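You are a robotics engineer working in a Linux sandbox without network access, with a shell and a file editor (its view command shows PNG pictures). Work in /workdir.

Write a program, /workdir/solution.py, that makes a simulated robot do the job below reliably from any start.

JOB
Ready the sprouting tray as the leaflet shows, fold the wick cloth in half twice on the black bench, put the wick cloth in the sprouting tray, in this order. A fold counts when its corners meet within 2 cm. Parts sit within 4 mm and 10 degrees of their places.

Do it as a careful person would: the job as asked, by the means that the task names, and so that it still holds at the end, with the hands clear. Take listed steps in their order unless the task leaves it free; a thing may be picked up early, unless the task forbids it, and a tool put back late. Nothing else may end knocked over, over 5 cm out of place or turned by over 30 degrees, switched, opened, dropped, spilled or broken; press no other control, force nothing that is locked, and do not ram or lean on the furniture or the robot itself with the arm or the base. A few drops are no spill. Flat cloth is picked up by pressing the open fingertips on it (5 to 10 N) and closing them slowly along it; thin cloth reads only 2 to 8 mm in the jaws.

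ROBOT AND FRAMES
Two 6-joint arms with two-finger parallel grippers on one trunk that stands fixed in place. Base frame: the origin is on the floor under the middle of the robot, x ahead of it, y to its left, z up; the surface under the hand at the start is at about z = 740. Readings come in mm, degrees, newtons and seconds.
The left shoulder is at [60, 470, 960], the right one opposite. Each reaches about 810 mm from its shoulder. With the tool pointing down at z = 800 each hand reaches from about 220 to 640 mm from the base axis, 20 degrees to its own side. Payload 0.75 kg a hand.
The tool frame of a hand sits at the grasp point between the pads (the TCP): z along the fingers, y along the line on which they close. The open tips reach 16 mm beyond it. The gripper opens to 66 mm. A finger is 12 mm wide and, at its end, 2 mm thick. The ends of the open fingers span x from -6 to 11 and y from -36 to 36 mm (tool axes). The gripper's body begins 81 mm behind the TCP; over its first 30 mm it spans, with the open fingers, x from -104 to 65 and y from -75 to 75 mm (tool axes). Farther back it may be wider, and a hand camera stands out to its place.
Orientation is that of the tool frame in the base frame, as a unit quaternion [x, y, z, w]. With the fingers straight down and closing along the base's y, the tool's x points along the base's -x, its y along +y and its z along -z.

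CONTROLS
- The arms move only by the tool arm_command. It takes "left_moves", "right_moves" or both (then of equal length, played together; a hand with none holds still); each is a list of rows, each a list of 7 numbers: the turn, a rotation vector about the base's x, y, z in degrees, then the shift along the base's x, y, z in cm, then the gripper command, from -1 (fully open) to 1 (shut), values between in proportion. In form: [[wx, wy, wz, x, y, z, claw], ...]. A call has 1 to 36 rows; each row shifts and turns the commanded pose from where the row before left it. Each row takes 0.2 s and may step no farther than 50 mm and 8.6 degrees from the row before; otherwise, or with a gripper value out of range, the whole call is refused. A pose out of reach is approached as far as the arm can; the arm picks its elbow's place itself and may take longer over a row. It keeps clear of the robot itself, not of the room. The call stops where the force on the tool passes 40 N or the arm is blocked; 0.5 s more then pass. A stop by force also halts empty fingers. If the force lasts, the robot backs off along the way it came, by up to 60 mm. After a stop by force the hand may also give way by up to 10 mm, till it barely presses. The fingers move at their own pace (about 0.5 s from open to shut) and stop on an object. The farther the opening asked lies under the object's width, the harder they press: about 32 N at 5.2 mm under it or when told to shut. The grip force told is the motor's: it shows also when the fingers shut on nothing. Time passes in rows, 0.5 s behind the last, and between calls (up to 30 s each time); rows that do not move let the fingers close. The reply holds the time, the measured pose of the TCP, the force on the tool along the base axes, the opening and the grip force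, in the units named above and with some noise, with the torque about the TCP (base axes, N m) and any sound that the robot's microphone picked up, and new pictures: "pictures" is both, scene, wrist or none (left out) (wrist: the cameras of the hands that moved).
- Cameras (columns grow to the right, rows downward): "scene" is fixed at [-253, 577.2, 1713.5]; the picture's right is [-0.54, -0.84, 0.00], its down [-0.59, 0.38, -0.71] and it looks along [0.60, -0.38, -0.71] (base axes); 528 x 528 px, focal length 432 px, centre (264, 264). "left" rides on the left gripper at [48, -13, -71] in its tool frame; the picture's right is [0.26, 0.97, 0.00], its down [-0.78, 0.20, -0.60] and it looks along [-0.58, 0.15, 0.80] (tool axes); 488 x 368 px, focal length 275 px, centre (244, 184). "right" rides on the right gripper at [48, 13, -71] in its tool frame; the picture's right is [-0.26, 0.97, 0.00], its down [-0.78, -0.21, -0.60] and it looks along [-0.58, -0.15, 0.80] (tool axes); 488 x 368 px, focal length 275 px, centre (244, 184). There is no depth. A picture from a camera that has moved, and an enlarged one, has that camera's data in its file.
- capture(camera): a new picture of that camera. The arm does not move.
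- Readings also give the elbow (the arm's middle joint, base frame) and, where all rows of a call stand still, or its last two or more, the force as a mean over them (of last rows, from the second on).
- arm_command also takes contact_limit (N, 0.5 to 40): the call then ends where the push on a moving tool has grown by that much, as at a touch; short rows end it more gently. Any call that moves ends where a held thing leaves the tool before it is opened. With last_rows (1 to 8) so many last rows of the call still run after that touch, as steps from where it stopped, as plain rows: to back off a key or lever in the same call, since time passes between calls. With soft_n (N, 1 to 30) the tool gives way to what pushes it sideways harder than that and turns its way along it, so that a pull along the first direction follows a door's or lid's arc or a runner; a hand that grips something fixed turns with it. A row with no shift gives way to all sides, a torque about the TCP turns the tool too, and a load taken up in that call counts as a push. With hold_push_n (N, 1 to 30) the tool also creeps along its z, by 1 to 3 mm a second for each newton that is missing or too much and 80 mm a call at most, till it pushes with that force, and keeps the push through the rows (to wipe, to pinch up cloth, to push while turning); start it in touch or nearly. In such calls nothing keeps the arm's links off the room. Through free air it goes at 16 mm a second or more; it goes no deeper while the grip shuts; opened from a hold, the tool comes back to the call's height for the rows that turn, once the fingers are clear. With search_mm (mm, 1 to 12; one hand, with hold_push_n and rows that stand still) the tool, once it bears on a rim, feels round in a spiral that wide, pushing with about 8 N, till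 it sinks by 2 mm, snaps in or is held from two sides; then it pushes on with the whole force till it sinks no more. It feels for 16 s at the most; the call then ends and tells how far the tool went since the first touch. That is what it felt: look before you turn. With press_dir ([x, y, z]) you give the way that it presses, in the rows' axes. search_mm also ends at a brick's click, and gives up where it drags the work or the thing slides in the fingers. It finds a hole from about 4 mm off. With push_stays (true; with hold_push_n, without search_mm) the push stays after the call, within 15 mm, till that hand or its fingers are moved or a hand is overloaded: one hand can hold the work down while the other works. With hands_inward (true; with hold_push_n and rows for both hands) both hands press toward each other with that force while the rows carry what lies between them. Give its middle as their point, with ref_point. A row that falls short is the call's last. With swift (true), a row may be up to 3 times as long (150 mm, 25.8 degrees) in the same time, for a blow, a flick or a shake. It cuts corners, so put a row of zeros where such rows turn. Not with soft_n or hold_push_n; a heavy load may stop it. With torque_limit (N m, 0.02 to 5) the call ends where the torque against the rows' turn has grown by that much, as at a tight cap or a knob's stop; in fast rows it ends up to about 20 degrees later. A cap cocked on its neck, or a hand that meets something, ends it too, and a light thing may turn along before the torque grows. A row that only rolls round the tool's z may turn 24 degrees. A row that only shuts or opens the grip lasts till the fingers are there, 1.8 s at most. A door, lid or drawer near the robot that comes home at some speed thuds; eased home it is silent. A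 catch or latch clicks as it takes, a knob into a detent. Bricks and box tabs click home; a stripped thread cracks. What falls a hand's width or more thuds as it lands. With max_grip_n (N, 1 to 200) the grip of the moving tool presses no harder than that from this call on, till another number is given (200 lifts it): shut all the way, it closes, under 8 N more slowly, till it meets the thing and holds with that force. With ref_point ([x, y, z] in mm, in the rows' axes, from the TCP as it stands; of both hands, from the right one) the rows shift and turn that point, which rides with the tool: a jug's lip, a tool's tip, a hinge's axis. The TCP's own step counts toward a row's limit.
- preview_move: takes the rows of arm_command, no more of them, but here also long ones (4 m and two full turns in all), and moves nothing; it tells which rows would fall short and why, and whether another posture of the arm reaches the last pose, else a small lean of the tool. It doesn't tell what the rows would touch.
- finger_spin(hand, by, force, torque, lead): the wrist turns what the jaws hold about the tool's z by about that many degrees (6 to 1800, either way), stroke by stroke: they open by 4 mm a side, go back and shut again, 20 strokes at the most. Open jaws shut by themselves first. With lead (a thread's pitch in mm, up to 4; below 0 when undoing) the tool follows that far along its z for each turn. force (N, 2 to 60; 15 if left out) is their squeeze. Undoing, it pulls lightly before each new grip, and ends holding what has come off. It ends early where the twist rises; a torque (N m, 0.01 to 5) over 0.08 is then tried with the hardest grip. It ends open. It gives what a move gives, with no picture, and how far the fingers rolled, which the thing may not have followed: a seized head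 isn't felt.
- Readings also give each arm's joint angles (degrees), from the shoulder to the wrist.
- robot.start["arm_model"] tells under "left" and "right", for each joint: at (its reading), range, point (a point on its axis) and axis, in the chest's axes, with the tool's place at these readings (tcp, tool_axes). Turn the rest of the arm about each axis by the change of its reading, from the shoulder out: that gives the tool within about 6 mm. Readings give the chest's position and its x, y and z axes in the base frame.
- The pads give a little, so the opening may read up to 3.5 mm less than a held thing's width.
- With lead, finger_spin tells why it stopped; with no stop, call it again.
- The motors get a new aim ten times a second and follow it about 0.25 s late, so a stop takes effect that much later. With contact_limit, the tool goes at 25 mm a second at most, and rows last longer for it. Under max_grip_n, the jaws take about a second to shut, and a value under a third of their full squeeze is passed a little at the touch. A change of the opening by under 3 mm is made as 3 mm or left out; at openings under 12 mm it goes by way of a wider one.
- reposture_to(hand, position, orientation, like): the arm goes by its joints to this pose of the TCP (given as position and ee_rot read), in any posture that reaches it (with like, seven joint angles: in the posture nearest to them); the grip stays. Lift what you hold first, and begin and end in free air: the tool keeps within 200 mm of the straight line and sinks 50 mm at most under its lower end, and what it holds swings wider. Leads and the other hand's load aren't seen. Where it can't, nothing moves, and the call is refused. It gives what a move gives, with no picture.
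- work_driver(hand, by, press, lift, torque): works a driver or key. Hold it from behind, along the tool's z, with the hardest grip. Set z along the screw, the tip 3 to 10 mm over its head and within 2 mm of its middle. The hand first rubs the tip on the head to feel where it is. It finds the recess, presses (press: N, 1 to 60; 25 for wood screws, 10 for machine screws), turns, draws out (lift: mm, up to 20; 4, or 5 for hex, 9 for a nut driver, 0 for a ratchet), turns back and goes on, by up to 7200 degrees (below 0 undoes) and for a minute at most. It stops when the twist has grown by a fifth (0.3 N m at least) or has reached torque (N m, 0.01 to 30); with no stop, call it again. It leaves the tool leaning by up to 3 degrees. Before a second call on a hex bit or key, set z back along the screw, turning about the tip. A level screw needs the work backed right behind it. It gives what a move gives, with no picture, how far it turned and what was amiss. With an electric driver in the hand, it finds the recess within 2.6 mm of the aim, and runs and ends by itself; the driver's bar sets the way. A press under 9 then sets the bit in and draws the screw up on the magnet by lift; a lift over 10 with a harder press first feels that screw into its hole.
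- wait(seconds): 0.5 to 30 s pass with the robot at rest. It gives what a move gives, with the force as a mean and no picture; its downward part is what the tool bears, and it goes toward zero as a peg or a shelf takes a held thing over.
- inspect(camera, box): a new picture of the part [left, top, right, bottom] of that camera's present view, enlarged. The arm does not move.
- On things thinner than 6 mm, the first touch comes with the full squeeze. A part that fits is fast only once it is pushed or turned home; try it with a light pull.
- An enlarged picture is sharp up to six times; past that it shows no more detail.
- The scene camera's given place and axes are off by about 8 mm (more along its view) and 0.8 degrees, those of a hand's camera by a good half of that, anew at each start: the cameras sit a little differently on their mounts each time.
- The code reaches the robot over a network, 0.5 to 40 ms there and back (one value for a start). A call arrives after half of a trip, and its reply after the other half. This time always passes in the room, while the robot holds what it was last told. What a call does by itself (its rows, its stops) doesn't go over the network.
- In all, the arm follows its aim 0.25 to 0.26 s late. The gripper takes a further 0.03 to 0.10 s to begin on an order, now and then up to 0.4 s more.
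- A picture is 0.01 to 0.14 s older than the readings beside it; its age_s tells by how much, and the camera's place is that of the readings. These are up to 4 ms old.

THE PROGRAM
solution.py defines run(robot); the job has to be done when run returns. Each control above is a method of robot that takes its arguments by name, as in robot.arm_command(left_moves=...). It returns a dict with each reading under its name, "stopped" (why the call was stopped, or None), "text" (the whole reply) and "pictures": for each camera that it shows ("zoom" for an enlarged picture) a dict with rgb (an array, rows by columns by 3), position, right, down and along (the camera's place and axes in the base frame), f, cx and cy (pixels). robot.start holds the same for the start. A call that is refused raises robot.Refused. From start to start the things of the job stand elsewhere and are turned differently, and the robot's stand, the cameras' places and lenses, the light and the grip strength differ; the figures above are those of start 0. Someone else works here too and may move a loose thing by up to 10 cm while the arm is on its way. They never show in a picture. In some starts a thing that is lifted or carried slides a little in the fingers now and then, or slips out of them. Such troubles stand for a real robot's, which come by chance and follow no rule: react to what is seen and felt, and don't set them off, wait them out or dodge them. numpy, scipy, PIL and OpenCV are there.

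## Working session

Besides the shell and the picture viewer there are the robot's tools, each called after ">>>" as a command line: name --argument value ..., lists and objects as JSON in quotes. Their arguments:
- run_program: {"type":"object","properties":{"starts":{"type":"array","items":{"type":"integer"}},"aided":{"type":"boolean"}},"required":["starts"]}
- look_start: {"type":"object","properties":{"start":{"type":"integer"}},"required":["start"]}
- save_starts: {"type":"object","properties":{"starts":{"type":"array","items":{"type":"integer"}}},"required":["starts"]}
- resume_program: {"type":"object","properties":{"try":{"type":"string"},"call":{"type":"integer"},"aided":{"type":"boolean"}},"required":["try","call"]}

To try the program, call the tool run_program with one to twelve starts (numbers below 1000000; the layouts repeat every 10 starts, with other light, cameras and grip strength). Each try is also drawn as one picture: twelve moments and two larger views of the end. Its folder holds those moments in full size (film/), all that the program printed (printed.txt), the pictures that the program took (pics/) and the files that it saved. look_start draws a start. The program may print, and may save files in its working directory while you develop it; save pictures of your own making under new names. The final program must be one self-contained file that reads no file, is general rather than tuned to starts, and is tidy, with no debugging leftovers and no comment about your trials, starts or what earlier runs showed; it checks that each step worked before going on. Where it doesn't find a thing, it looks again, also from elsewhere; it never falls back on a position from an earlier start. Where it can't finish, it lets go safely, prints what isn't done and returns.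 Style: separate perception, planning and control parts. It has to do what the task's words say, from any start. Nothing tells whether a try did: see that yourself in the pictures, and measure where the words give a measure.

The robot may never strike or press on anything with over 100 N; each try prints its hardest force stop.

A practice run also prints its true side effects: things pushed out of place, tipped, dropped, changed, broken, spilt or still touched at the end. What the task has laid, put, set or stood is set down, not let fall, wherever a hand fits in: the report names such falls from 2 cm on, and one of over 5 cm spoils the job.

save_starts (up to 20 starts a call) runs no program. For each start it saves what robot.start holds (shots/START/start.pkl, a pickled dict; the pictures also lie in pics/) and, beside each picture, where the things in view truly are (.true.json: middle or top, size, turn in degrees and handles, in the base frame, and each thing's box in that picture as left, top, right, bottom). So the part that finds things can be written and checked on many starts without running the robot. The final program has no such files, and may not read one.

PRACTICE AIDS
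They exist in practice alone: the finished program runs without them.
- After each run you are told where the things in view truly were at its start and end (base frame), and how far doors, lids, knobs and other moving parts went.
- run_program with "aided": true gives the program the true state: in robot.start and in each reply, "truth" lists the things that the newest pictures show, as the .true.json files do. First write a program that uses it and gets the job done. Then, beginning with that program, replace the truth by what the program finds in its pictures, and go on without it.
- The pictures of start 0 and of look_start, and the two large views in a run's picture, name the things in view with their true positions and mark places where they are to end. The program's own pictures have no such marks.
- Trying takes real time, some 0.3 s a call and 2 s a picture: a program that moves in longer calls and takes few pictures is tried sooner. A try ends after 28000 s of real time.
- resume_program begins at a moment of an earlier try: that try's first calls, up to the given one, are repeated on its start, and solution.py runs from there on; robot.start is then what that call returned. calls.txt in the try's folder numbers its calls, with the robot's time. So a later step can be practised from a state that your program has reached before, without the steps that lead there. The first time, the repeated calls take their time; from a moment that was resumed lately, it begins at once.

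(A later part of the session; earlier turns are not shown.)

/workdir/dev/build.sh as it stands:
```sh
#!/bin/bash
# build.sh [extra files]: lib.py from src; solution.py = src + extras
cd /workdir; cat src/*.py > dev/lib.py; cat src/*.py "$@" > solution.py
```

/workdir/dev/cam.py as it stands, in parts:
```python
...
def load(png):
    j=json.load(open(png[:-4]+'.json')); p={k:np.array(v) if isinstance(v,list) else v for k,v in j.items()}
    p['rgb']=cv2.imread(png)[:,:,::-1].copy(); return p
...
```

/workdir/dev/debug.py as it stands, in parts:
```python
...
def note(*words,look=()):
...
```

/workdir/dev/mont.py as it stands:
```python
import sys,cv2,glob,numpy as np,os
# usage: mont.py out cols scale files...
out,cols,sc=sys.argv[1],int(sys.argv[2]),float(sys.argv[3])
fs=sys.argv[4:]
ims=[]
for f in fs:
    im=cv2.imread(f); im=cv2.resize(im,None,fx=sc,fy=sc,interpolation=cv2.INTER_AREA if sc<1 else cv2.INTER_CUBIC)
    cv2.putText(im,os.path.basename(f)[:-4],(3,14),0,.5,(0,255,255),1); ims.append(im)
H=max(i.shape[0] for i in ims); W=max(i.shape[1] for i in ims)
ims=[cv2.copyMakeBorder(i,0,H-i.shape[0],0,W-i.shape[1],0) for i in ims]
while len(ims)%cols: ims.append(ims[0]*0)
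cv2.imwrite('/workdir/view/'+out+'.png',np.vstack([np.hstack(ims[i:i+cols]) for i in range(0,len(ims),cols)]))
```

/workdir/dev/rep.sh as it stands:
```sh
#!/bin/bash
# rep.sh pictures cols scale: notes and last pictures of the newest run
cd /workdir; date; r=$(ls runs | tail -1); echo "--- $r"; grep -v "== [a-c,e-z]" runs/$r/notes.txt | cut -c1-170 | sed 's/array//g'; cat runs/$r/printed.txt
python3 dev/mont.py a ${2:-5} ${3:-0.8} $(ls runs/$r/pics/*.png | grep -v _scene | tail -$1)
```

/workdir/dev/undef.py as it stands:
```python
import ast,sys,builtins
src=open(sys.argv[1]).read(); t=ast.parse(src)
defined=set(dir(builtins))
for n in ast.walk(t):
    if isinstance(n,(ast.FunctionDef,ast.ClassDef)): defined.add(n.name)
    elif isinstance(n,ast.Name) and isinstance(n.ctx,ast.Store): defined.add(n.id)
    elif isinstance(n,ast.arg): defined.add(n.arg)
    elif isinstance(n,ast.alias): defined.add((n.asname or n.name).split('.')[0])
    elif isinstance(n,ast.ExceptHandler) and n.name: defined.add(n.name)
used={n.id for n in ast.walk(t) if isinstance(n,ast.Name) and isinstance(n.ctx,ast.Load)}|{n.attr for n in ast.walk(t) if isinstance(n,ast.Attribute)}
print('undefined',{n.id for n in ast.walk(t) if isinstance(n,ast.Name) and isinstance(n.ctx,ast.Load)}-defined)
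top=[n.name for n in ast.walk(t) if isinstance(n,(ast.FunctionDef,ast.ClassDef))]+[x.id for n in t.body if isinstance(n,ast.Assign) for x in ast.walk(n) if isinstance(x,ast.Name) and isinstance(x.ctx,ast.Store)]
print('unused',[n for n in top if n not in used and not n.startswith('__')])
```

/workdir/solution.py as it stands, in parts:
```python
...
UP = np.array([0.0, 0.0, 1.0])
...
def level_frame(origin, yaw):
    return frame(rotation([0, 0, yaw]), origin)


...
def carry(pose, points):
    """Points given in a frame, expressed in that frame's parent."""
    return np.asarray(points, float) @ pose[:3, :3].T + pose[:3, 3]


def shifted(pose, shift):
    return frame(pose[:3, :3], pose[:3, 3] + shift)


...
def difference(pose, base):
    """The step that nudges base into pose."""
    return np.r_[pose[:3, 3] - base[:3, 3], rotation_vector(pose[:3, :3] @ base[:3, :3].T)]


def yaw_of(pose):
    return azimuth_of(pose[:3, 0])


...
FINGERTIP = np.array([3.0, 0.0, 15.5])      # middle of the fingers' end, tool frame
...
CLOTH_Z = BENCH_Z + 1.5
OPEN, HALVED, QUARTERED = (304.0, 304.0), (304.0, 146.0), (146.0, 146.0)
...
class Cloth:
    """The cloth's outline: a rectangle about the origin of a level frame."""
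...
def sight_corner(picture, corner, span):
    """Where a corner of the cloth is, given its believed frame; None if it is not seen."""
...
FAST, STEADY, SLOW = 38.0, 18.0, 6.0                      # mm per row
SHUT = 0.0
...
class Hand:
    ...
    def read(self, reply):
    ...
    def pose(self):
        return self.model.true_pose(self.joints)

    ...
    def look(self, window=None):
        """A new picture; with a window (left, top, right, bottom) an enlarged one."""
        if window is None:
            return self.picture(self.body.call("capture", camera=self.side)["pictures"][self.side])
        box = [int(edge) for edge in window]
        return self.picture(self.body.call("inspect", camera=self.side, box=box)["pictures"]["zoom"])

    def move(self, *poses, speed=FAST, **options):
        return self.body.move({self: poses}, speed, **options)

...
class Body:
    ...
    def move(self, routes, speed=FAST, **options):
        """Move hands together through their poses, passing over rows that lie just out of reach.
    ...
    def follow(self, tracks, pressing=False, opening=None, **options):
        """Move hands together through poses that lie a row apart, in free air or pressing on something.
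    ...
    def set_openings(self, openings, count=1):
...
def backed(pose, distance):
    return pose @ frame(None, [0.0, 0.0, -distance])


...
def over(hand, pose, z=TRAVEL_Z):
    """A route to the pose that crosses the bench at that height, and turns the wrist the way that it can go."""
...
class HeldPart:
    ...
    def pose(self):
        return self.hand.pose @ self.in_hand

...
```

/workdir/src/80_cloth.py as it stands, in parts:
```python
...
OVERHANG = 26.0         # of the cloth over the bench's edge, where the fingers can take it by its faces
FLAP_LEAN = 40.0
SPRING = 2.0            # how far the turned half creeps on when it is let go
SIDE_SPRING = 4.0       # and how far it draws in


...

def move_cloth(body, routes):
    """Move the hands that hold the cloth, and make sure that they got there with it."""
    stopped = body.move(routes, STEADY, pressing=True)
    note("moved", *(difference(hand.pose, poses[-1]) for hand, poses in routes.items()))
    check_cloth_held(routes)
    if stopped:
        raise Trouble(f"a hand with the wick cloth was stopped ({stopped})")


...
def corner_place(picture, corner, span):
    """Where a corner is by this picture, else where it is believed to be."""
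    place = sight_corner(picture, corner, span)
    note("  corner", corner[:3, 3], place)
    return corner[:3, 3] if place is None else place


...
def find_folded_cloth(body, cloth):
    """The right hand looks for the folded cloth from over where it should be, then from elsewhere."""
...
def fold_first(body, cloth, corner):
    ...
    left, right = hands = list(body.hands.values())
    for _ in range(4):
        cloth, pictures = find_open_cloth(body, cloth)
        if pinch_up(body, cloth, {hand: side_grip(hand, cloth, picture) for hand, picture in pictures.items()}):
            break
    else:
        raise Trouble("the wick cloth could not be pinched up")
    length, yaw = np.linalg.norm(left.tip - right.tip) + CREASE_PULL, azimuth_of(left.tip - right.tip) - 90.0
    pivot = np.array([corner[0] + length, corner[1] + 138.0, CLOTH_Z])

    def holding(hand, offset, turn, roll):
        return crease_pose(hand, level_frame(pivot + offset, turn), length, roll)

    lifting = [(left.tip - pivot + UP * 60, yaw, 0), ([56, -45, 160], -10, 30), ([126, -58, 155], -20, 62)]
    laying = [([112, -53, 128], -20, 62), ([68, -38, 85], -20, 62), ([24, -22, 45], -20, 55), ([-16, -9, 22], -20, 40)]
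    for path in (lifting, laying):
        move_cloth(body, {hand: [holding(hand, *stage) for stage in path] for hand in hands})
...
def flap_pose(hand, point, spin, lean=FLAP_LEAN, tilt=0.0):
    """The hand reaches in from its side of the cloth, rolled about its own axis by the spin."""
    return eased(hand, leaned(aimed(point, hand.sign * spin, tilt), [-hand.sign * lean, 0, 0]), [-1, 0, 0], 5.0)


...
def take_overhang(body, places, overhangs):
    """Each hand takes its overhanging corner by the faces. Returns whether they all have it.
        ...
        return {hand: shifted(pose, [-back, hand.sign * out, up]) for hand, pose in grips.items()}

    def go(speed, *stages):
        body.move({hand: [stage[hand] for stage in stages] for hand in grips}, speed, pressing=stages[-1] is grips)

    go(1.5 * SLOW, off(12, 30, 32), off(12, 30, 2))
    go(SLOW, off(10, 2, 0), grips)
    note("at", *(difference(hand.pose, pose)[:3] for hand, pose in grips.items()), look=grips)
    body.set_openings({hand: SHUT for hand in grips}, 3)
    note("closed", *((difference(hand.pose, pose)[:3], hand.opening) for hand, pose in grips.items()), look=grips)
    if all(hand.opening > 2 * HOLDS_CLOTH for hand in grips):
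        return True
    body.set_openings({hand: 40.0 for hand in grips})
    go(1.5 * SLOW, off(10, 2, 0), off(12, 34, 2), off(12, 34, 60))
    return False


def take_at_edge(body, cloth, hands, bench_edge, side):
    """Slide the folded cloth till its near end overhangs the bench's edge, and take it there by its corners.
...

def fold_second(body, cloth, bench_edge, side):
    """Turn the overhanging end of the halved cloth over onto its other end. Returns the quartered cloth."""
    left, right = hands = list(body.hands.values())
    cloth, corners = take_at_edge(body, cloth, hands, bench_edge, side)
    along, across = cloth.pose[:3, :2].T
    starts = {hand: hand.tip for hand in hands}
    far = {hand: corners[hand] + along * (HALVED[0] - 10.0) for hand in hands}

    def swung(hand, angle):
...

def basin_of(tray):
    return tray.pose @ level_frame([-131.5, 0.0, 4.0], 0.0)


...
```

```bash
cd /workdir && cat src/10_model.py && sed -n 60,95p runs/071_start17/calls.txt | cut -c1-200
```

```text
# ============================================================================
# The robot's model: kinematics and the errors of its readings
# ============================================================================

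FULL_OPENING = 66.0
FINGERTIP = np.array([3.0, 0.0, 15.5])      # middle of the fingers' end, tool frame
PAD = np.array([2.0, 0.0, 5.0])             # where the pads bear on a part


class ArmModel:
    """Tells where a hand and its camera truly are, given what the motors read."""

    JOINTS = [0, 1, 3, 4, 5, 6]
    OFFSET_SPREAD = np.array([0.7, 2.0, 2.0, 2.5, 3.0, 2.5])
    BEND_SPREAD = np.array([1.0, 1.0])
    MOUNT_TURN_SPREAD = 0.3

    def __init__(self, start, side):
        data = start["arm_model"][side]
        chest = np.array(start["chest position"], float)
        self.home = np.array(data["at"], float)[self.JOINTS]
        self.limits = np.array(data["range"], float)[self.JOINTS]
        self.points = np.array(data["point"], float)[self.JOINTS] + chest
        self.axes = unit(np.array(data["axis"], float)[self.JOINTS])
        axes = Rotation.from_matrix(np.array(data["tool_axes"]).T).as_matrix()
        self.tool = frame(axes, data["tcp"] + chest)
        self.shoulder = self.points[1]
        self.hand_length = np.linalg.norm(self.tool[:3, 3] - self.points[4])
        upper = self.points[2] - self.shoulder
        self.upper_length = np.linalg.norm(upper)
        self.fore_length = np.linalg.norm(self.points[4] - self.points[2])
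        self.least_rise = np.radians(90.0 - angle_between(upper, UP) - (self.limits[1, 1] - self.home[1]))
        self.errors = np.zeros(8)
        self.mount = np.eye(4)

    def forward(self, joints, with_jacobian=False):
        pose, axes, points = np.eye(4), [], []
        for axis, point, angle in zip(self.axes, self.points, joints - self.home):
            axes.append(pose[:3, :3] @ axis)
            points.append(carry(pose, point))
            turn = rotation(axis * angle)
            pose = pose @ frame(turn, point - turn @ point)
        pose = pose @ self.tool
        if not with_jacobian:
            return pose
        linear = np.radians(np.cross(axes, pose[:3, 3] - points))
        return pose, np.vstack([linear.T, np.transpose(axes)])

    def solve(self, pose, joints):
        """The joint angles for a pose, in the posture nearest to the given one."""
        weights = np.array([1.0, 1.0, 1.0, 3.0, 3.0, 3.0])
        joints = np.array(joints, float)
        for _ in range(60):
            now, jacobian = self.forward(joints, True)
            miss = difference(pose, now) * weights
            if np.abs(miss).max() < 0.01:
                break
            jacobian = jacobian * weights[:, None]
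            step = np.linalg.solve(jacobian.T @ jacobian + 0.01 * np.eye(6), jacobian.T @ miss)
            joints += step * min(1.0, 12.0 / np.abs(step).max())
        return joints

    def refined(self, joints, pose):
        """Joint angles that agree best with their own rounded readings and with the tool's."""
        now, jacobian = self.forward(joints, True)
        weights = np.array([0.5, 0.5, 0.5, 0.7, 0.7, 0.7])
        jacobian = jacobian * weights[:, None]
        return joints + np.linalg.solve(jacobian.T @ jacobian + np.eye(6), jacobian.T @ (difference(pose, now) * weights))

    def joint_errors(self, joints, errors):
        """Fixed offsets, and the bend of shoulder and elbow under their weight."""
        upper = np.sin(np.radians(joints[1] + 11.0))
        fore = np.sin(np.radians(joints[1] + joints[2]))
        bend = np.zeros(6)
        bend[1] = errors[6] * (0.6 * upper + 0.4 * fore)
        bend[2] = errors[7] * fore
        return errors[:6] + bend

    def true_pose(self, joints, errors=None):
        errors = self.errors if errors is None else errors
        return self.forward(joints + self.joint_errors(joints, errors))

    def reading_for(self, pose, joints):
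        """The joint readings at which the tool truly has this pose."""
        true = self.solve(pose, joints + self.joint_errors(joints, self.errors))
        for _ in range(2):
            joints = true - self.joint_errors(joints, self.errors)
        return joints

    def winding(self, joints):
        """Roughly the tool's azimuth, counted on past half a turn."""
        return self.axes[0, 2] * (joints[0] - joints[5] - joints[3] * np.cos(np.radians(joints[4])))

    def spare_reach(self, pose):
        """How much farther the arm could stretch with the tool in this pose."""
        wrist = pose[:3, 3] - self.hand_length * pose[:3, 2] - self.shoulder
        out = np.hypot(*wrist[:2])
        rise = max(np.arctan2(wrist[2], out), self.least_rise)
        return self.fore_length - np.hypot(out - self.upper_length * np.cos(rise),
                                           wrist[2] - self.upper_length * np.sin(rise))

    def calibrate(self, sightings):
        """Fit the errors to sightings of one thing that stands still on the bench.

        Returns the thing's pose and the worst remaining misfit, in standard deviations, or None if it is too bad.
        """
        play = np.diag(np.array([0.8, 0.8, 0.8, 0.2, 0.2, 0.2]) ** 2)
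        whiten = [np.linalg.cholesky(np.linalg.inv(s.covariance + play)).T for s in sightings]
        seen = [inverse(s.picture.camera) @ s.pose for s in sightings]
        last = sightings[-1].pose
        spread = np.r_[self.OFFSET_SPREAD, self.BEND_SPREAD, [self.MOUNT_TURN_SPREAD] * 3]

        def turned_mount(x):
            return frame(rotation(x[8:11]), FINGERTIP) @ frame(None, -FINGERTIP) @ self.mount

        def thing(x):
            return level_frame([last[0, 3] + x[11], last[1, 3] + x[12], BENCH_Z], yaw_of(last) + x[13])

        def misfit(x):
            mount, place = turned_mount(x), thing(x)
            parts = [w @ difference(self.true_pose(s.picture.joints, x[:8]) @ mount @ relative, place)
                     for s, relative, w in zip(sightings, seen, whiten)]
            return np.concatenate(parts + [x[:11] / spread])

        best = least_squares(misfit, np.r_[self.errors, np.zeros(6)], loss="soft_l1", f_scale=2.0)
        if len(sightings) < 4 or np.abs(best.fun).max() > 7.0:
            return last, None
        self.errors, self.mount = best.x[:8], turned_mount(best.x)
        return thing(best.x), float(np.abs(best.fun).max())


60 97.2 s arm_command
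61 99.2 s arm_command
62 103.3 s arm_command
63 103.3 s capture
64 103.6 s capture
65 103.8 s preview_move
66 103.8 s preview_move
67 103.9 s preview_move
68 103.9 s preview_move
69 104.0 s preview_move
70 106.6 s arm_command
71 109.0 s arm_command
72 109.0 s capture
73 109.1 s capture
74 120.0 s arm_command
75 120.1 s capture
76 120.2 s capture
77 128.4 s arm_command
78 131.3 s arm_command
79 131.4 s capture
80 131.4 s capture
81 134.3 s arm_command
82 135.3 s arm_command
83 135.3 s capture
84 135.4 s capture
85 137.9 s arm_command
86 140.7 s arm_command
87 142.5 s arm_command
88 146.3 s arm_command
89 153.2 s arm_command
90 153.2 s capture
91 153.5 s inspect
```

```bash
cd /workdir && cp src/80_cloth.py dev/old_80_cloth_v4.py && python3 - <<'E'
import re
p='src/80_cloth.py'; s=open(p).read()
a=s.index('def fold_second('); b=s.index('def basin_of(')
new='''def turn_flap(body, cloth, corners):
    """Carry the held end of the halved cloth over onto its other end and let it go. Returns that end's corners."""
    left, right = hands = list(body.hands.values())
    along, across = cloth.pose[:3, :2].T
    starts = {hand: hand.tip for hand in hands}
    far = {hand: corners[hand] + along * (HALVED[0] - 4.0) for hand in hands}

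    def swung(hand, angle):
        short, inside = LANDING[hand.side]
        travel = far[hand] - short * along - hand.sign * inside * across + UP * 23.0 - starts[hand]
        done, spread = (1 - np.cos(np.radians(angle))) / 2, min(angle / 45.0, 1.0)
        point = starts[hand] + travel * done + (travel @ across) * (spread - done) * across
        spin = np.interp(angle, (0, 90, 130, 160, 180), (0, 85, 138, 150, 153))
        lean = np.interp(angle, (0, 60, 95, 130, 180), (FLAP_LEAN, 62, 62, FLAP_LEAN, 46))
        return flap_pose(hand, point + UP * 110 * np.sin(np.radians(angle)), spin, lean)

    move_cloth(body, {hand: [swung(hand, angle) for angle in (2, *range(15, 130, 15), 130)] for hand in hands}, False)
    pictures = {hand: hand.look() for hand in hands}
    for hand, other in ((left, right), (right, left)):
        corner = level_frame(far[hand], yaw_of(cloth.corner(1, hand.sign)))
        seen = sight_corner(pictures[hand], corner, 25.0)
        note("  far corner", far[hand], seen)
        far[hand] = corner_place(pictures[other], corner, 25.0) if seen is None else seen
    move_cloth(body, {hand: [swung(hand, angle) for angle in (145, 160, 172, 180)] for hand in hands}, False)
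    note("landed", *((hand.tip, carry(swung(hand, 180), FINGERTIP)) for hand in hands), look=hands)
    body.set_openings({hand: 36.0 for hand in hands}, 2)
    note("opened", *(hand.tip for hand in hands), look=hands)
    body.move({hand: [backed(hand.pose, 30.0)] for hand in hands}, SLOW)
    note("backed", *(hand.tip for hand in hands), look=hands)
    body.move({hand: [shifted(hand.pose, [0, hand.sign * 20, 40])] for hand in hands}, STEADY)
    return far


def fold_second(body, cloth, bench_edge, side):
    """Take the halved cloth's near end at the bench's edge and turn it over. Returns the quartered cloth."""
    cloth, corners = take_at_edge(body, cloth, list(body.hands.values()), bench_edge, side)
    middle = np.mean(list(turn_flap(body, cloth, corners).values()), 0) - cloth.pose[:3, 0] * QUARTERED[0] / 2
    return find_folded_cloth(body, Cloth(level_frame(middle, yaw_of(cloth.pose) + 90.0), QUARTERED))


'''
s=s[:a]+new+s[b:]
s=s.replace('''SPRING = 2.0            # how far the turned half creeps on when it is let go
SIDE_SPRING = 4.0       # and how far it draws in
''','''LANDING = {"left": (14.0, 14.0), "right": (7.0, 14.0)}     # the fingertips end so far short of a corner, and inside it
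''')
s=s.replace('def move_cloth(body, routes):','def move_cloth(body, routes, taut=True):').replace('body.move(routes, STEADY, pressing=True)\n    note("moved"','body.move(routes, STEADY, pressing=taut)\n    note("moved"')
s=s.replace("np.array([corner[0] + length, corner[1] + 138.0, CLOTH_Z])","np.array([corner[0] + length - 11.0, corner[1] + 138.0, CLOTH_Z])")
open(p,'w').write(s)
E
cat > dev/cfg.py <<'E'
RESUME=('071_start17','first'); PLAN=['flap']; FILM=True; ADHOC=True
def flap(job):
    cloth=Cloth(level_frame([393,57,CLOTH_Z],0.0),HALVED)
    turn_flap(job.body,cloth,{job.left:np.array([243.7,129,CLOTH_Z]),job.right:np.array([238.3,-13.6,CLOTH_Z])})
    note('film',(480,50,760))
E
dev/build.sh dev/debug.py dev/cfg.py; python3 dev/undef.py solution.py
```

```text
undefined {'QUEUE', 'Q0'}
unused ['run', 'truth', 'run', 'queued', 'flap', 'ADHOC']
```

>>> resume_program --try "071_start17" --call 76 --aided true

```text
start 17: the program ran to its end; ended at 140 s after 17 calls; force stops 0; side effects: none; picture: runs/072_start17/film.png
truly, at the start (base frame, mm): sprouting tray middle [566.0, -389.0, 753.0], turned -85.0 degrees; drip feeder middle [697.0, 267.0, 789.0], turned -87.0 degrees; dial thermometer middle [506.0, 256.0, 769.0], turned -87.0 degrees; name stake middle [602.0, 262.0, 774.0], turned -87.0 degrees; moisture meter middle [554.0, 259.0, 769.0], turned -87.0 degrees; drip feeder middle [650.0, 264.0, 789.0], turned -87.0 degrees; wick cloth middle [486.0, -56.0, 740.0], its own corners [[325.0, 97.0, 741.0], [333.0, -206.0, 741.0], [637.0, -203.0, 741.0], [629.0, 99.0, 741.0]], 100% lying open; black bench top [615.0, -95.0, 740.0], turned -90.0 degrees; sprouting tray top [544.0, -391.0, 744.0], turned -85.0 degrees
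truly, at the end (base frame, mm): sprouting tray middle [566.0, -389.0, 753.0], turned -85.0 degrees; drip feeder middle [697.0, 267.0, 789.0], turned -87.0 degrees; dial thermometer middle [506.0, 256.0, 769.0], turned -87.0 degrees; name stake middle [602.0, 262.0, 774.0], turned -87.0 degrees; moisture meter middle [554.0, 259.0, 769.0], turned -98.0 degrees; drip feeder middle [650.0, 264.0, 789.0], turned -87.0 degrees; wick cloth middle [473.0, 50.0, 744.0], its own corners [[547.0, -18.0, 741.0], [535.0, -10.0, 752.0], [552.0, -17.0, 748.0], [542.0, -15.0, 742.0]], 26% lying open; black bench top [615.0, -95.0, 740.0], turned -90.0 degrees; sprouting tray top [544.0, -391.0, 744.0], turned -85.0 degrees; socket block middle [602.0, 262.0, 753.0], turned -87.0 degrees; leaflet middle [829.0, -257.0, 873.0], turned -89.0 degrees
```

```bash
cd /workdir && dev/rep.sh 10 4 0.9
```

```text
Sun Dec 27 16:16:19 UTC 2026
--- 072_start17
[50 0s]    TRUE [[545,-20,741],[259,2,749],[259,2,749],[540,-16,742]] top 762 open 0.50 spread 287
[50 0s] new green 57264.00
[52 132s] moved [-7.1 -8.2 -9.8  1.4  1.3 -1.3] [-6.2  9.5 -8.8 -1.8  1.1  1.7]
[53 132s]    TRUE [[545,-19,741],[471,-6,841],[471,-16,850],[541,-15,742]] top 850 open 0.28 spread 75
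[54 132s]   far corner [543.7 129.  741.5] [536.6 132.  741.5]
[54 132s]   far corner [538.3 -13.6 741.5] [542.7 -13.7 741.5]
[55 134s] moved [-5.  -6.8  1.2  0.5 -0.1 -0.3] [-7.3 12.4  2.8  0.1 -0.1  0.6]
[56 134s]    TRUE [[547,-18,741],[523,-4,773],[522,-13,782],[542,-15,742]] top 782 open 0.25 spread 28
[57 134s] landed (([517.6, 111.3, 765.6]), ([522.6, 118. , 764.5])) (([528.3,  12.7, 767.3]), ([535.7,   0.3, 764.5]))
[59 136s]    TRUE [[547,-18,741],[526,-5,763],[538,-12,771],[542,-15,742]] top 771 open 0.26 spread 25
[60 136s] opened [517.9 110.8 765.5] [527.2  14.5 767.2]
[62 138s]    TRUE [[547,-18,741],[535,-10,752],[552,-17,748],[542,-15,742]] top 761 open 0.26 spread 18
[63 138s] backed [526.2 147.4 781.5] [542.  -32.  778.2]
[66 140s] == done flap 
```

View /workdir/view/a.png

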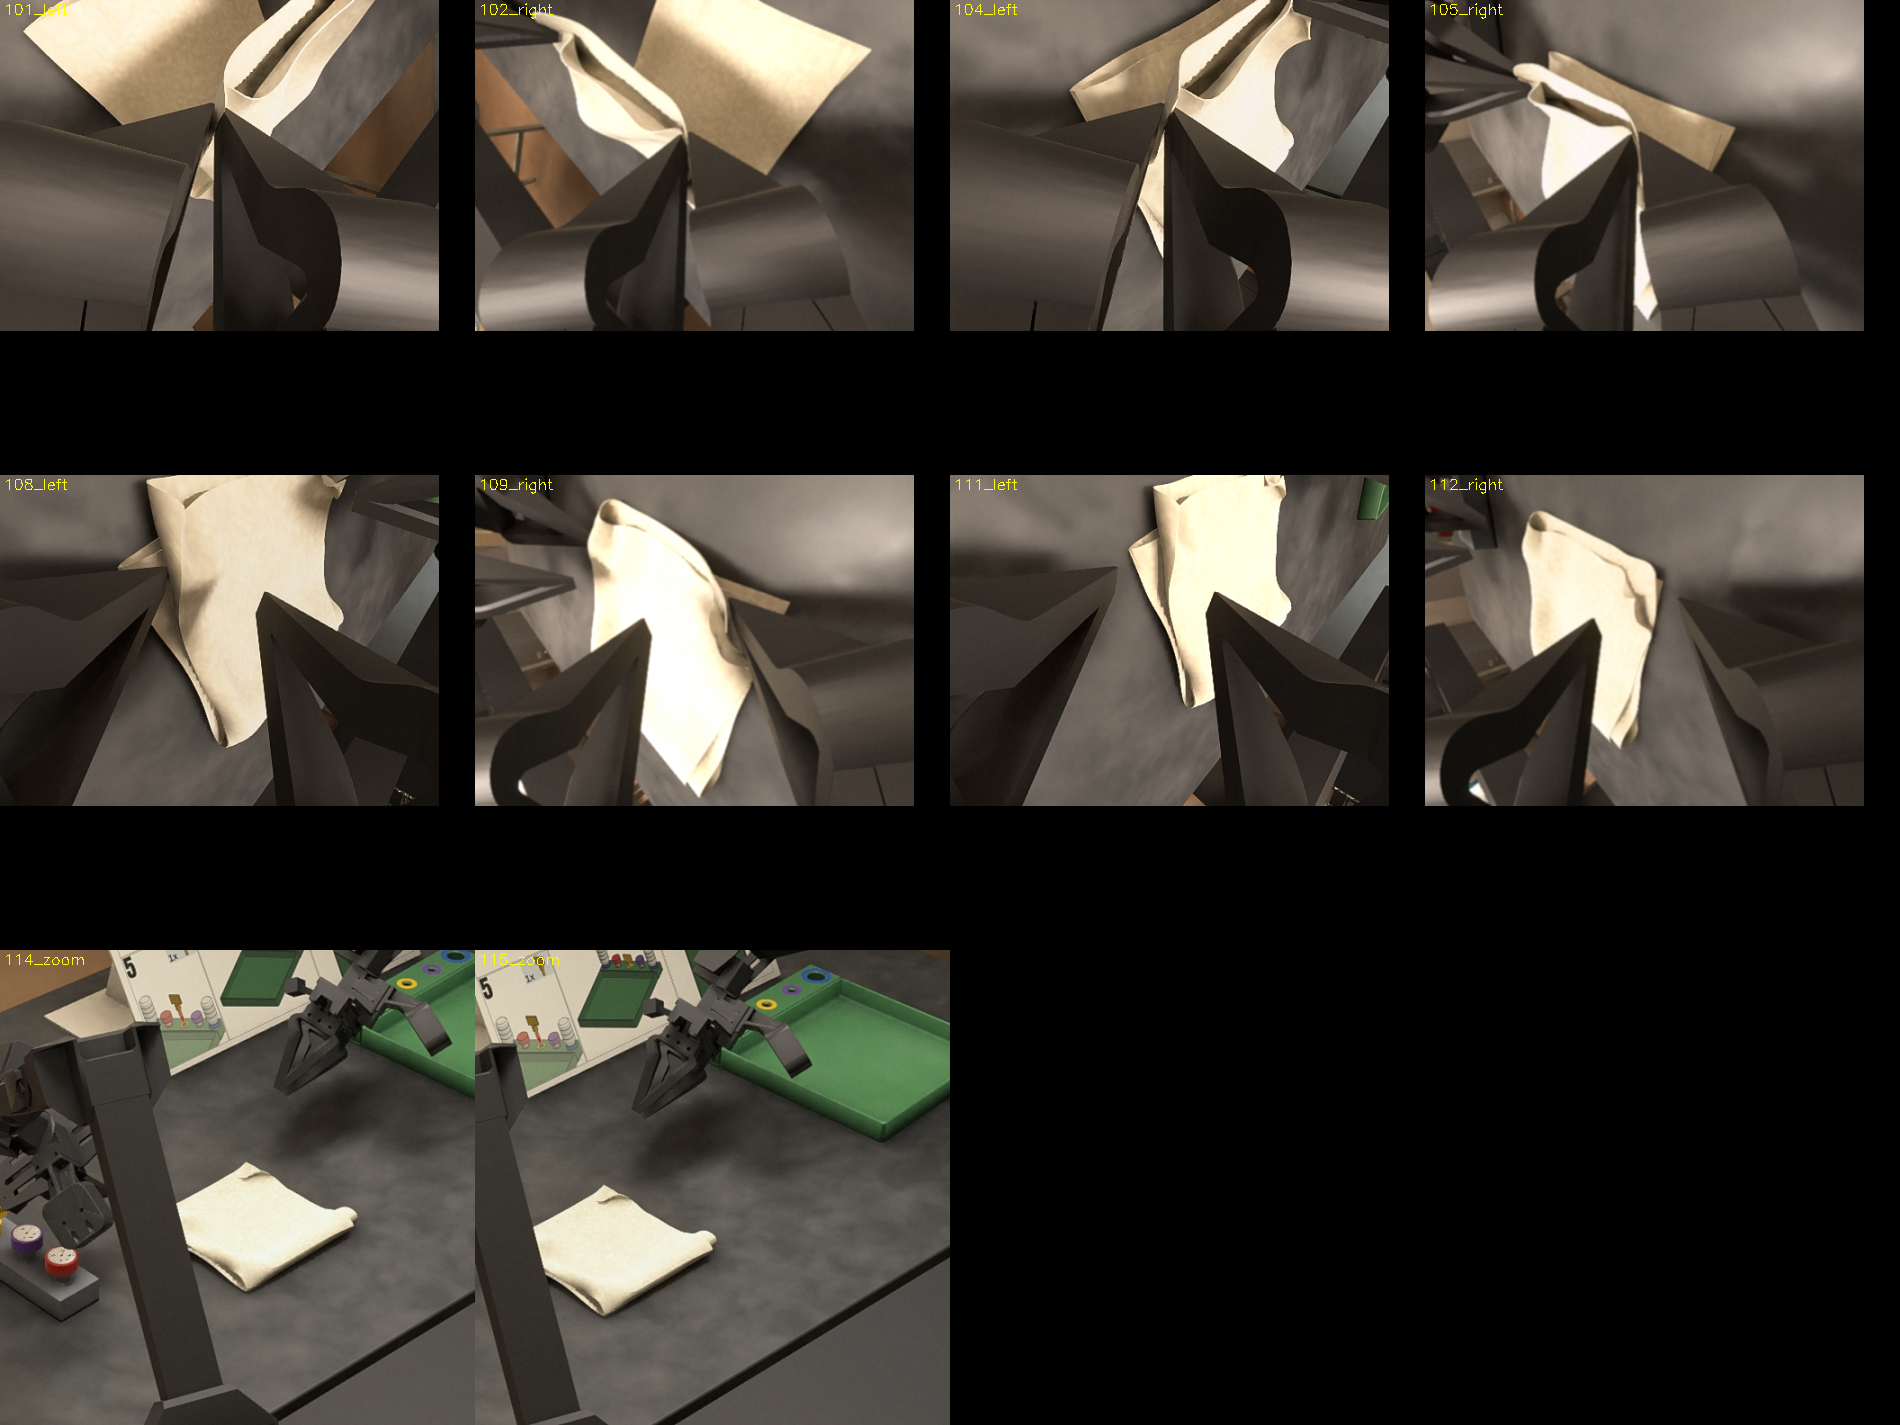

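```bash
cd /workdir && python3 - <<'E'
import json,glob,numpy as np
for s in range(20):
    for f in sorted(glob.glob(f'shots/{s}/**/*scene*.true.json',recursive=True))[:1]:
        d=json.load(open(f)); d=d if isinstance(d,list) else d.get('things',d)
        for t in d:
            if t['name']=='wick cloth':
                c=np.array(t['own_corners'],float)
                print(s,np.round([np.linalg.norm(c[i]-c[(i+1)%4]) for i in range(4)]),np.round([np.linalg.norm(c[0]-c[2]),np.linalg.norm(c[1]-c[3])]),c[:,:2].astype(int).tolist())
E
```

```text
0 [303. 304. 302. 304.] [433. 425.] [[325, 97], [333, -206], [637, -203], [629, 99]]
1 [303. 304. 302. 304.] [433. 425.] [[325, 97], [333, -206], [637, -203], [629, 99]]
2 [303. 304. 302. 304.] [433. 425.] [[325, 97], [333, -206], [637, -203], [629, 99]]
3 [303. 304. 302. 304.] [433. 425.] [[325, 97], [333, -206], [637, -203], [629, 99]]
4 [303. 304. 302. 304.] [433. 425.] [[325, 97], [333, -206], [637, -203], [629, 99]]
5 [302. 304. 303. 304.] [433. 425.] [[325, 97], [333, -205], [637, -203], [629, 100]]
6 [303. 304. 302. 304.] [433. 425.] [[325, 147], [333, -156], [637, -153], [629, 149]]
7 [303. 304. 302. 304.] [433. 425.] [[325, 97], [333, -206], [637, -203], [629, 99]]
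8 [303. 304. 302. 304.] [433. 425.] [[325, 97], [333, -206], [637, -203], [629, 99]]
9 [303. 304. 302. 304.] [433. 425.] [[325, 97], [333, -206], [637, -203], [629, 99]]
10 [303. 304. 302. 304.] [433. 425.] [[325, 97], [333, -206], [637, -203], [629, 99]]
11 [302. 304. 303. 304.] [433. 425.] [[325, 97], [333, -205], [637, -203], [629, 100]]
12 [303. 304. 302. 304.] [433. 425.] [[325, 97], [333, -206], [637, -203], [629, 99]]
13 [303. 304. 302. 304.] [433. 425.] [[325, 97], [333, -206], [637, -203], [629, 99]]
14 [302. 304. 303. 304.] [433. 425.] [[325, 97], [333, -205], [637, -203], [629, 100]]
15 [303. 304. 302. 304.] [433. 425.] [[325, 97], [333, -206], [637, -203], [629, 99]]
16 [303. 304. 302. 304.] [433. 425.] [[325, 147], [333, -156], [637, -153], [629, 149]]
17 [303. 304. 302. 304.] [433. 425.] [[325, 97], [333, -206], [637, -203], [629, 99]]
18 [303. 304. 302. 304.] [433. 425.] [[325, 97], [333, -206], [637, -203], [629, 99]]
19 [303. 304. 302. 304.] [433. 425.] [[325, 97], [333, -206], [637, -203], [629, 99]]
```

```bash
cd /workdir && python3 - <<'E'
p='src/80_cloth.py'; s=open(p).read()
s=s.replace('''    body.set_openings({hand: SHUT for hand in grips}, 3)
    note("closed"''','''    body.follow({hand: [hand.pose] * 2 for hand in grips})
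    note("eased", *(difference(hand.pose, pose)[:3] for hand, pose in grips.items()))
    body.move({hand: [shifted(hand.pose, [0, hand.sign * RETREAT, 0])] for hand in grips}, 3.0, opening=14.0)
    note("half", *(difference(hand.pose, pose)[:3] for hand, pose in grips.items()), look=grips)
    body.set_openings({hand: SHUT for hand in grips})
    note("closed"''')
s=s.replace('FLAP_LEAN = 40.0\n','FLAP_LEAN = 40.0\nRETREAT = 12.0\n')
s=s.replace('LANDING = {"left": (14.0, 14.0), "right": (7.0, 14.0)}','LANDING = {"left": (14.0, 17.0), "right": (7.0, 16.0)}')
open(p,'w').write(s)
E
cat > dev/cfg.py <<'E'
RESUME=('071_start17','first'); PLAN=['flap']; FILM=True; ADHOC=True
def flap(job):
    cloth=Cloth(level_frame([393,57,CLOTH_Z],0.0),HALVED)
    places={job.left:np.array([243.7,129,CLOTH_Z]),job.right:np.array([238.3,-13.6,CLOTH_Z])}
    assert take_overhang(job.body,places,{job.left:26.3,job.right:26.7})
    turn_flap(job.body,cloth,places)
    note('film',(480,50,760))
E
dev/build.sh dev/debug.py dev/cfg.py; python3 dev/undef.py solution.py
```

```text
undefined {'Q0', 'QUEUE'}
unused ['run', 'truth', 'run', 'queued', 'flap', 'ADHOC']
```

>>> resume_program --try "071_start17" --call 64 --aided true

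```text
start 17: the program ran to its end; ended at 133 s after 33 calls; force stops 0; side effects: none; picture: runs/073_start17/film.png
truly, at the start (base frame, mm): sprouting tray middle [566.0, -389.0, 753.0], turned -85.0 degrees; drip feeder middle [697.0, 267.0, 789.0], turned -87.0 degrees; dial thermometer middle [506.0, 256.0, 769.0], turned -87.0 degrees; name stake middle [602.0, 262.0, 774.0], turned -87.0 degrees; moisture meter middle [554.0, 259.0, 769.0], turned -87.0 degrees; drip feeder middle [650.0, 264.0, 789.0], turned -87.0 degrees; wick cloth middle [486.0, -56.0, 740.0], its own corners [[325.0, 97.0, 741.0], [333.0, -206.0, 741.0], [637.0, -203.0, 741.0], [629.0, 99.0, 741.0]], 100% lying open; black bench top [615.0, -95.0, 740.0], turned -90.0 degrees; sprouting tray top [544.0, -391.0, 744.0], turned -85.0 degrees
truly, at the end (base frame, mm): sprouting tray middle [566.0, -389.0, 753.0], turned -85.0 degrees; drip feeder middle [697.0, 267.0, 789.0], turned -87.0 degrees; dial thermometer middle [506.0, 256.0, 769.0], turned -87.0 degrees; name stake middle [602.0, 262.0, 774.0], turned -87.0 degrees; moisture meter middle [554.0, 259.0, 769.0], turned -87.0 degrees; drip feeder middle [650.0, 264.0, 789.0], turned -87.0 degrees; wick cloth middle [466.0, 47.0, 745.0], its own corners [[549.0, -19.0, 741.0], [534.0, -19.0, 747.0], [541.0, -21.0, 742.0], [545.0, -16.0, 742.0]], 27% lying open; black bench top [615.0, -95.0, 740.0], turned -90.0 degrees; sprouting tray top [544.0, -391.0, 744.0], turned -85.0 degrees; socket block middle [602.0, 262.0, 753.0], turned -87.0 degrees; leaflet middle [829.0, -257.0, 873.0], turned -89.0 degrees
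```

```bash
cd /workdir && dev/rep.sh 16 4 0.9
```

```text
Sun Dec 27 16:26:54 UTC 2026
--- 073_start17
[50 0s]    TRUE [[546,-20,741],[245,-18,732],[242,-18,731],[541,-16,742]] top 756 open 0.52 spread 304
[50 0s] new green 56256.00
[51 0s]    text: left hand would fall short: row 1 (row 1: the arm would meet the robot's body; short by 6.0 mm and 0.0 degrees; no clear posture reaches the last pose fr
[52 0s]   lean 42.00 0.00
[53 0s]    text: right hand would fall short: row 1 (row 1: the arm would meet the robot's body; short by 19.0 mm and 1.0 degrees; no clear posture reaches the last pose 
[54 0s]    text: right hand would fall short: row 1 (row 1: the arm would meet the robot's body; short by 14.0 mm and 0.0 degrees; no clear posture reaches the last pose 
[55 0s]   lean 42.00 -3.00
[58 109s]    TRUE [[546,-20,741],[245,-18,732],[242,-18,732],[541,-16,742]] top 756 open 0.52 spread 304
[59 109s] at [-8.5  1.6 -1.4] [-15.5  -0.7  -1.8]
[60 110s] eased [-9.   1.4 -1.4] [-15.9  -0.7  -2. ]
[62 112s]    TRUE [[546,-20,741],[243,-15,739],[239,-16,740],[541,-16,742]] top 756 open 0.52 spread 307
[63 112s] half [-7.6 12.5 -0.1] [-13.9 -14.5  -2.2]
[65 114s]    TRUE [[542,-21,741],[243,-11,743],[239,-12,745],[538,-18,742]] top 756 open 0.51 spread 303
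[66 114s] closed (([-7.6, 12.7, -0.2]), 1.8) (([-13.8, -14.5,  -1.8]), 1.5)
[68 125s] moved [-2.4 -2.1 -9.4  1.7  1.3 -0.5] [-2.5  4.  -8.1 -2.5  0.7  1. ]
[69 125s]    TRUE [[543,-21,741],[478,-3,841],[479,-4,844],[539,-17,742]] top 844 open 0.28 spread 67
[70 125s]   far corner [543.7 129.  741.5] [539.9 129.8 741.5]
[70 125s]   far corner [538.3 -13.6 741.5] [540.7 -15.8 741.5]
[71 128s] moved [-2.  -1.7 -0.9  0.7 -0.1  0.1] [-3.  -0.8 -0.5 -0.3 -0.2 -0.6]
[72 128s]    TRUE [[549,-19,741],[532,-11,769],[533,-13,771],[544,-16,742]] top 771 open 0.27 spread 19
[73 128s]    TRUE [[549,-19,741],[532,-11,768],[533,-13,770],[544,-16,742]] top 770 open 0.27 spread 19
[73 128s] landed (([524. , 111.2, 763.4]), ([525.9, 112.8, 764.5])) (([530.9,  -0.7, 763.9]), ([533.7,   0.2, 764.5]))
[75 130s]    TRUE [[549,-19,741],[533,-17,753],[540,-19,755],[544,-16,742]] top 768 open 0.27 spread 16
[76 130s]    TRUE [[549,-19,741],[533,-17,752],[540,-19,754],[544,-16,742]] top 768 open 0.27 spread 16
[76 130s] opened [524.2 111.6 762.9] [531.8  -0.5 763.5]
[78 132s]    TRUE [[549,-19,741],[534,-19,747],[541,-21,742],[545,-16,742]] top 768 open 0.27 spread 15
[79 132s] backed [525.1 134.2 784.3] [534.1 -22.8 781. ]
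[82 133s] == done flap 
```

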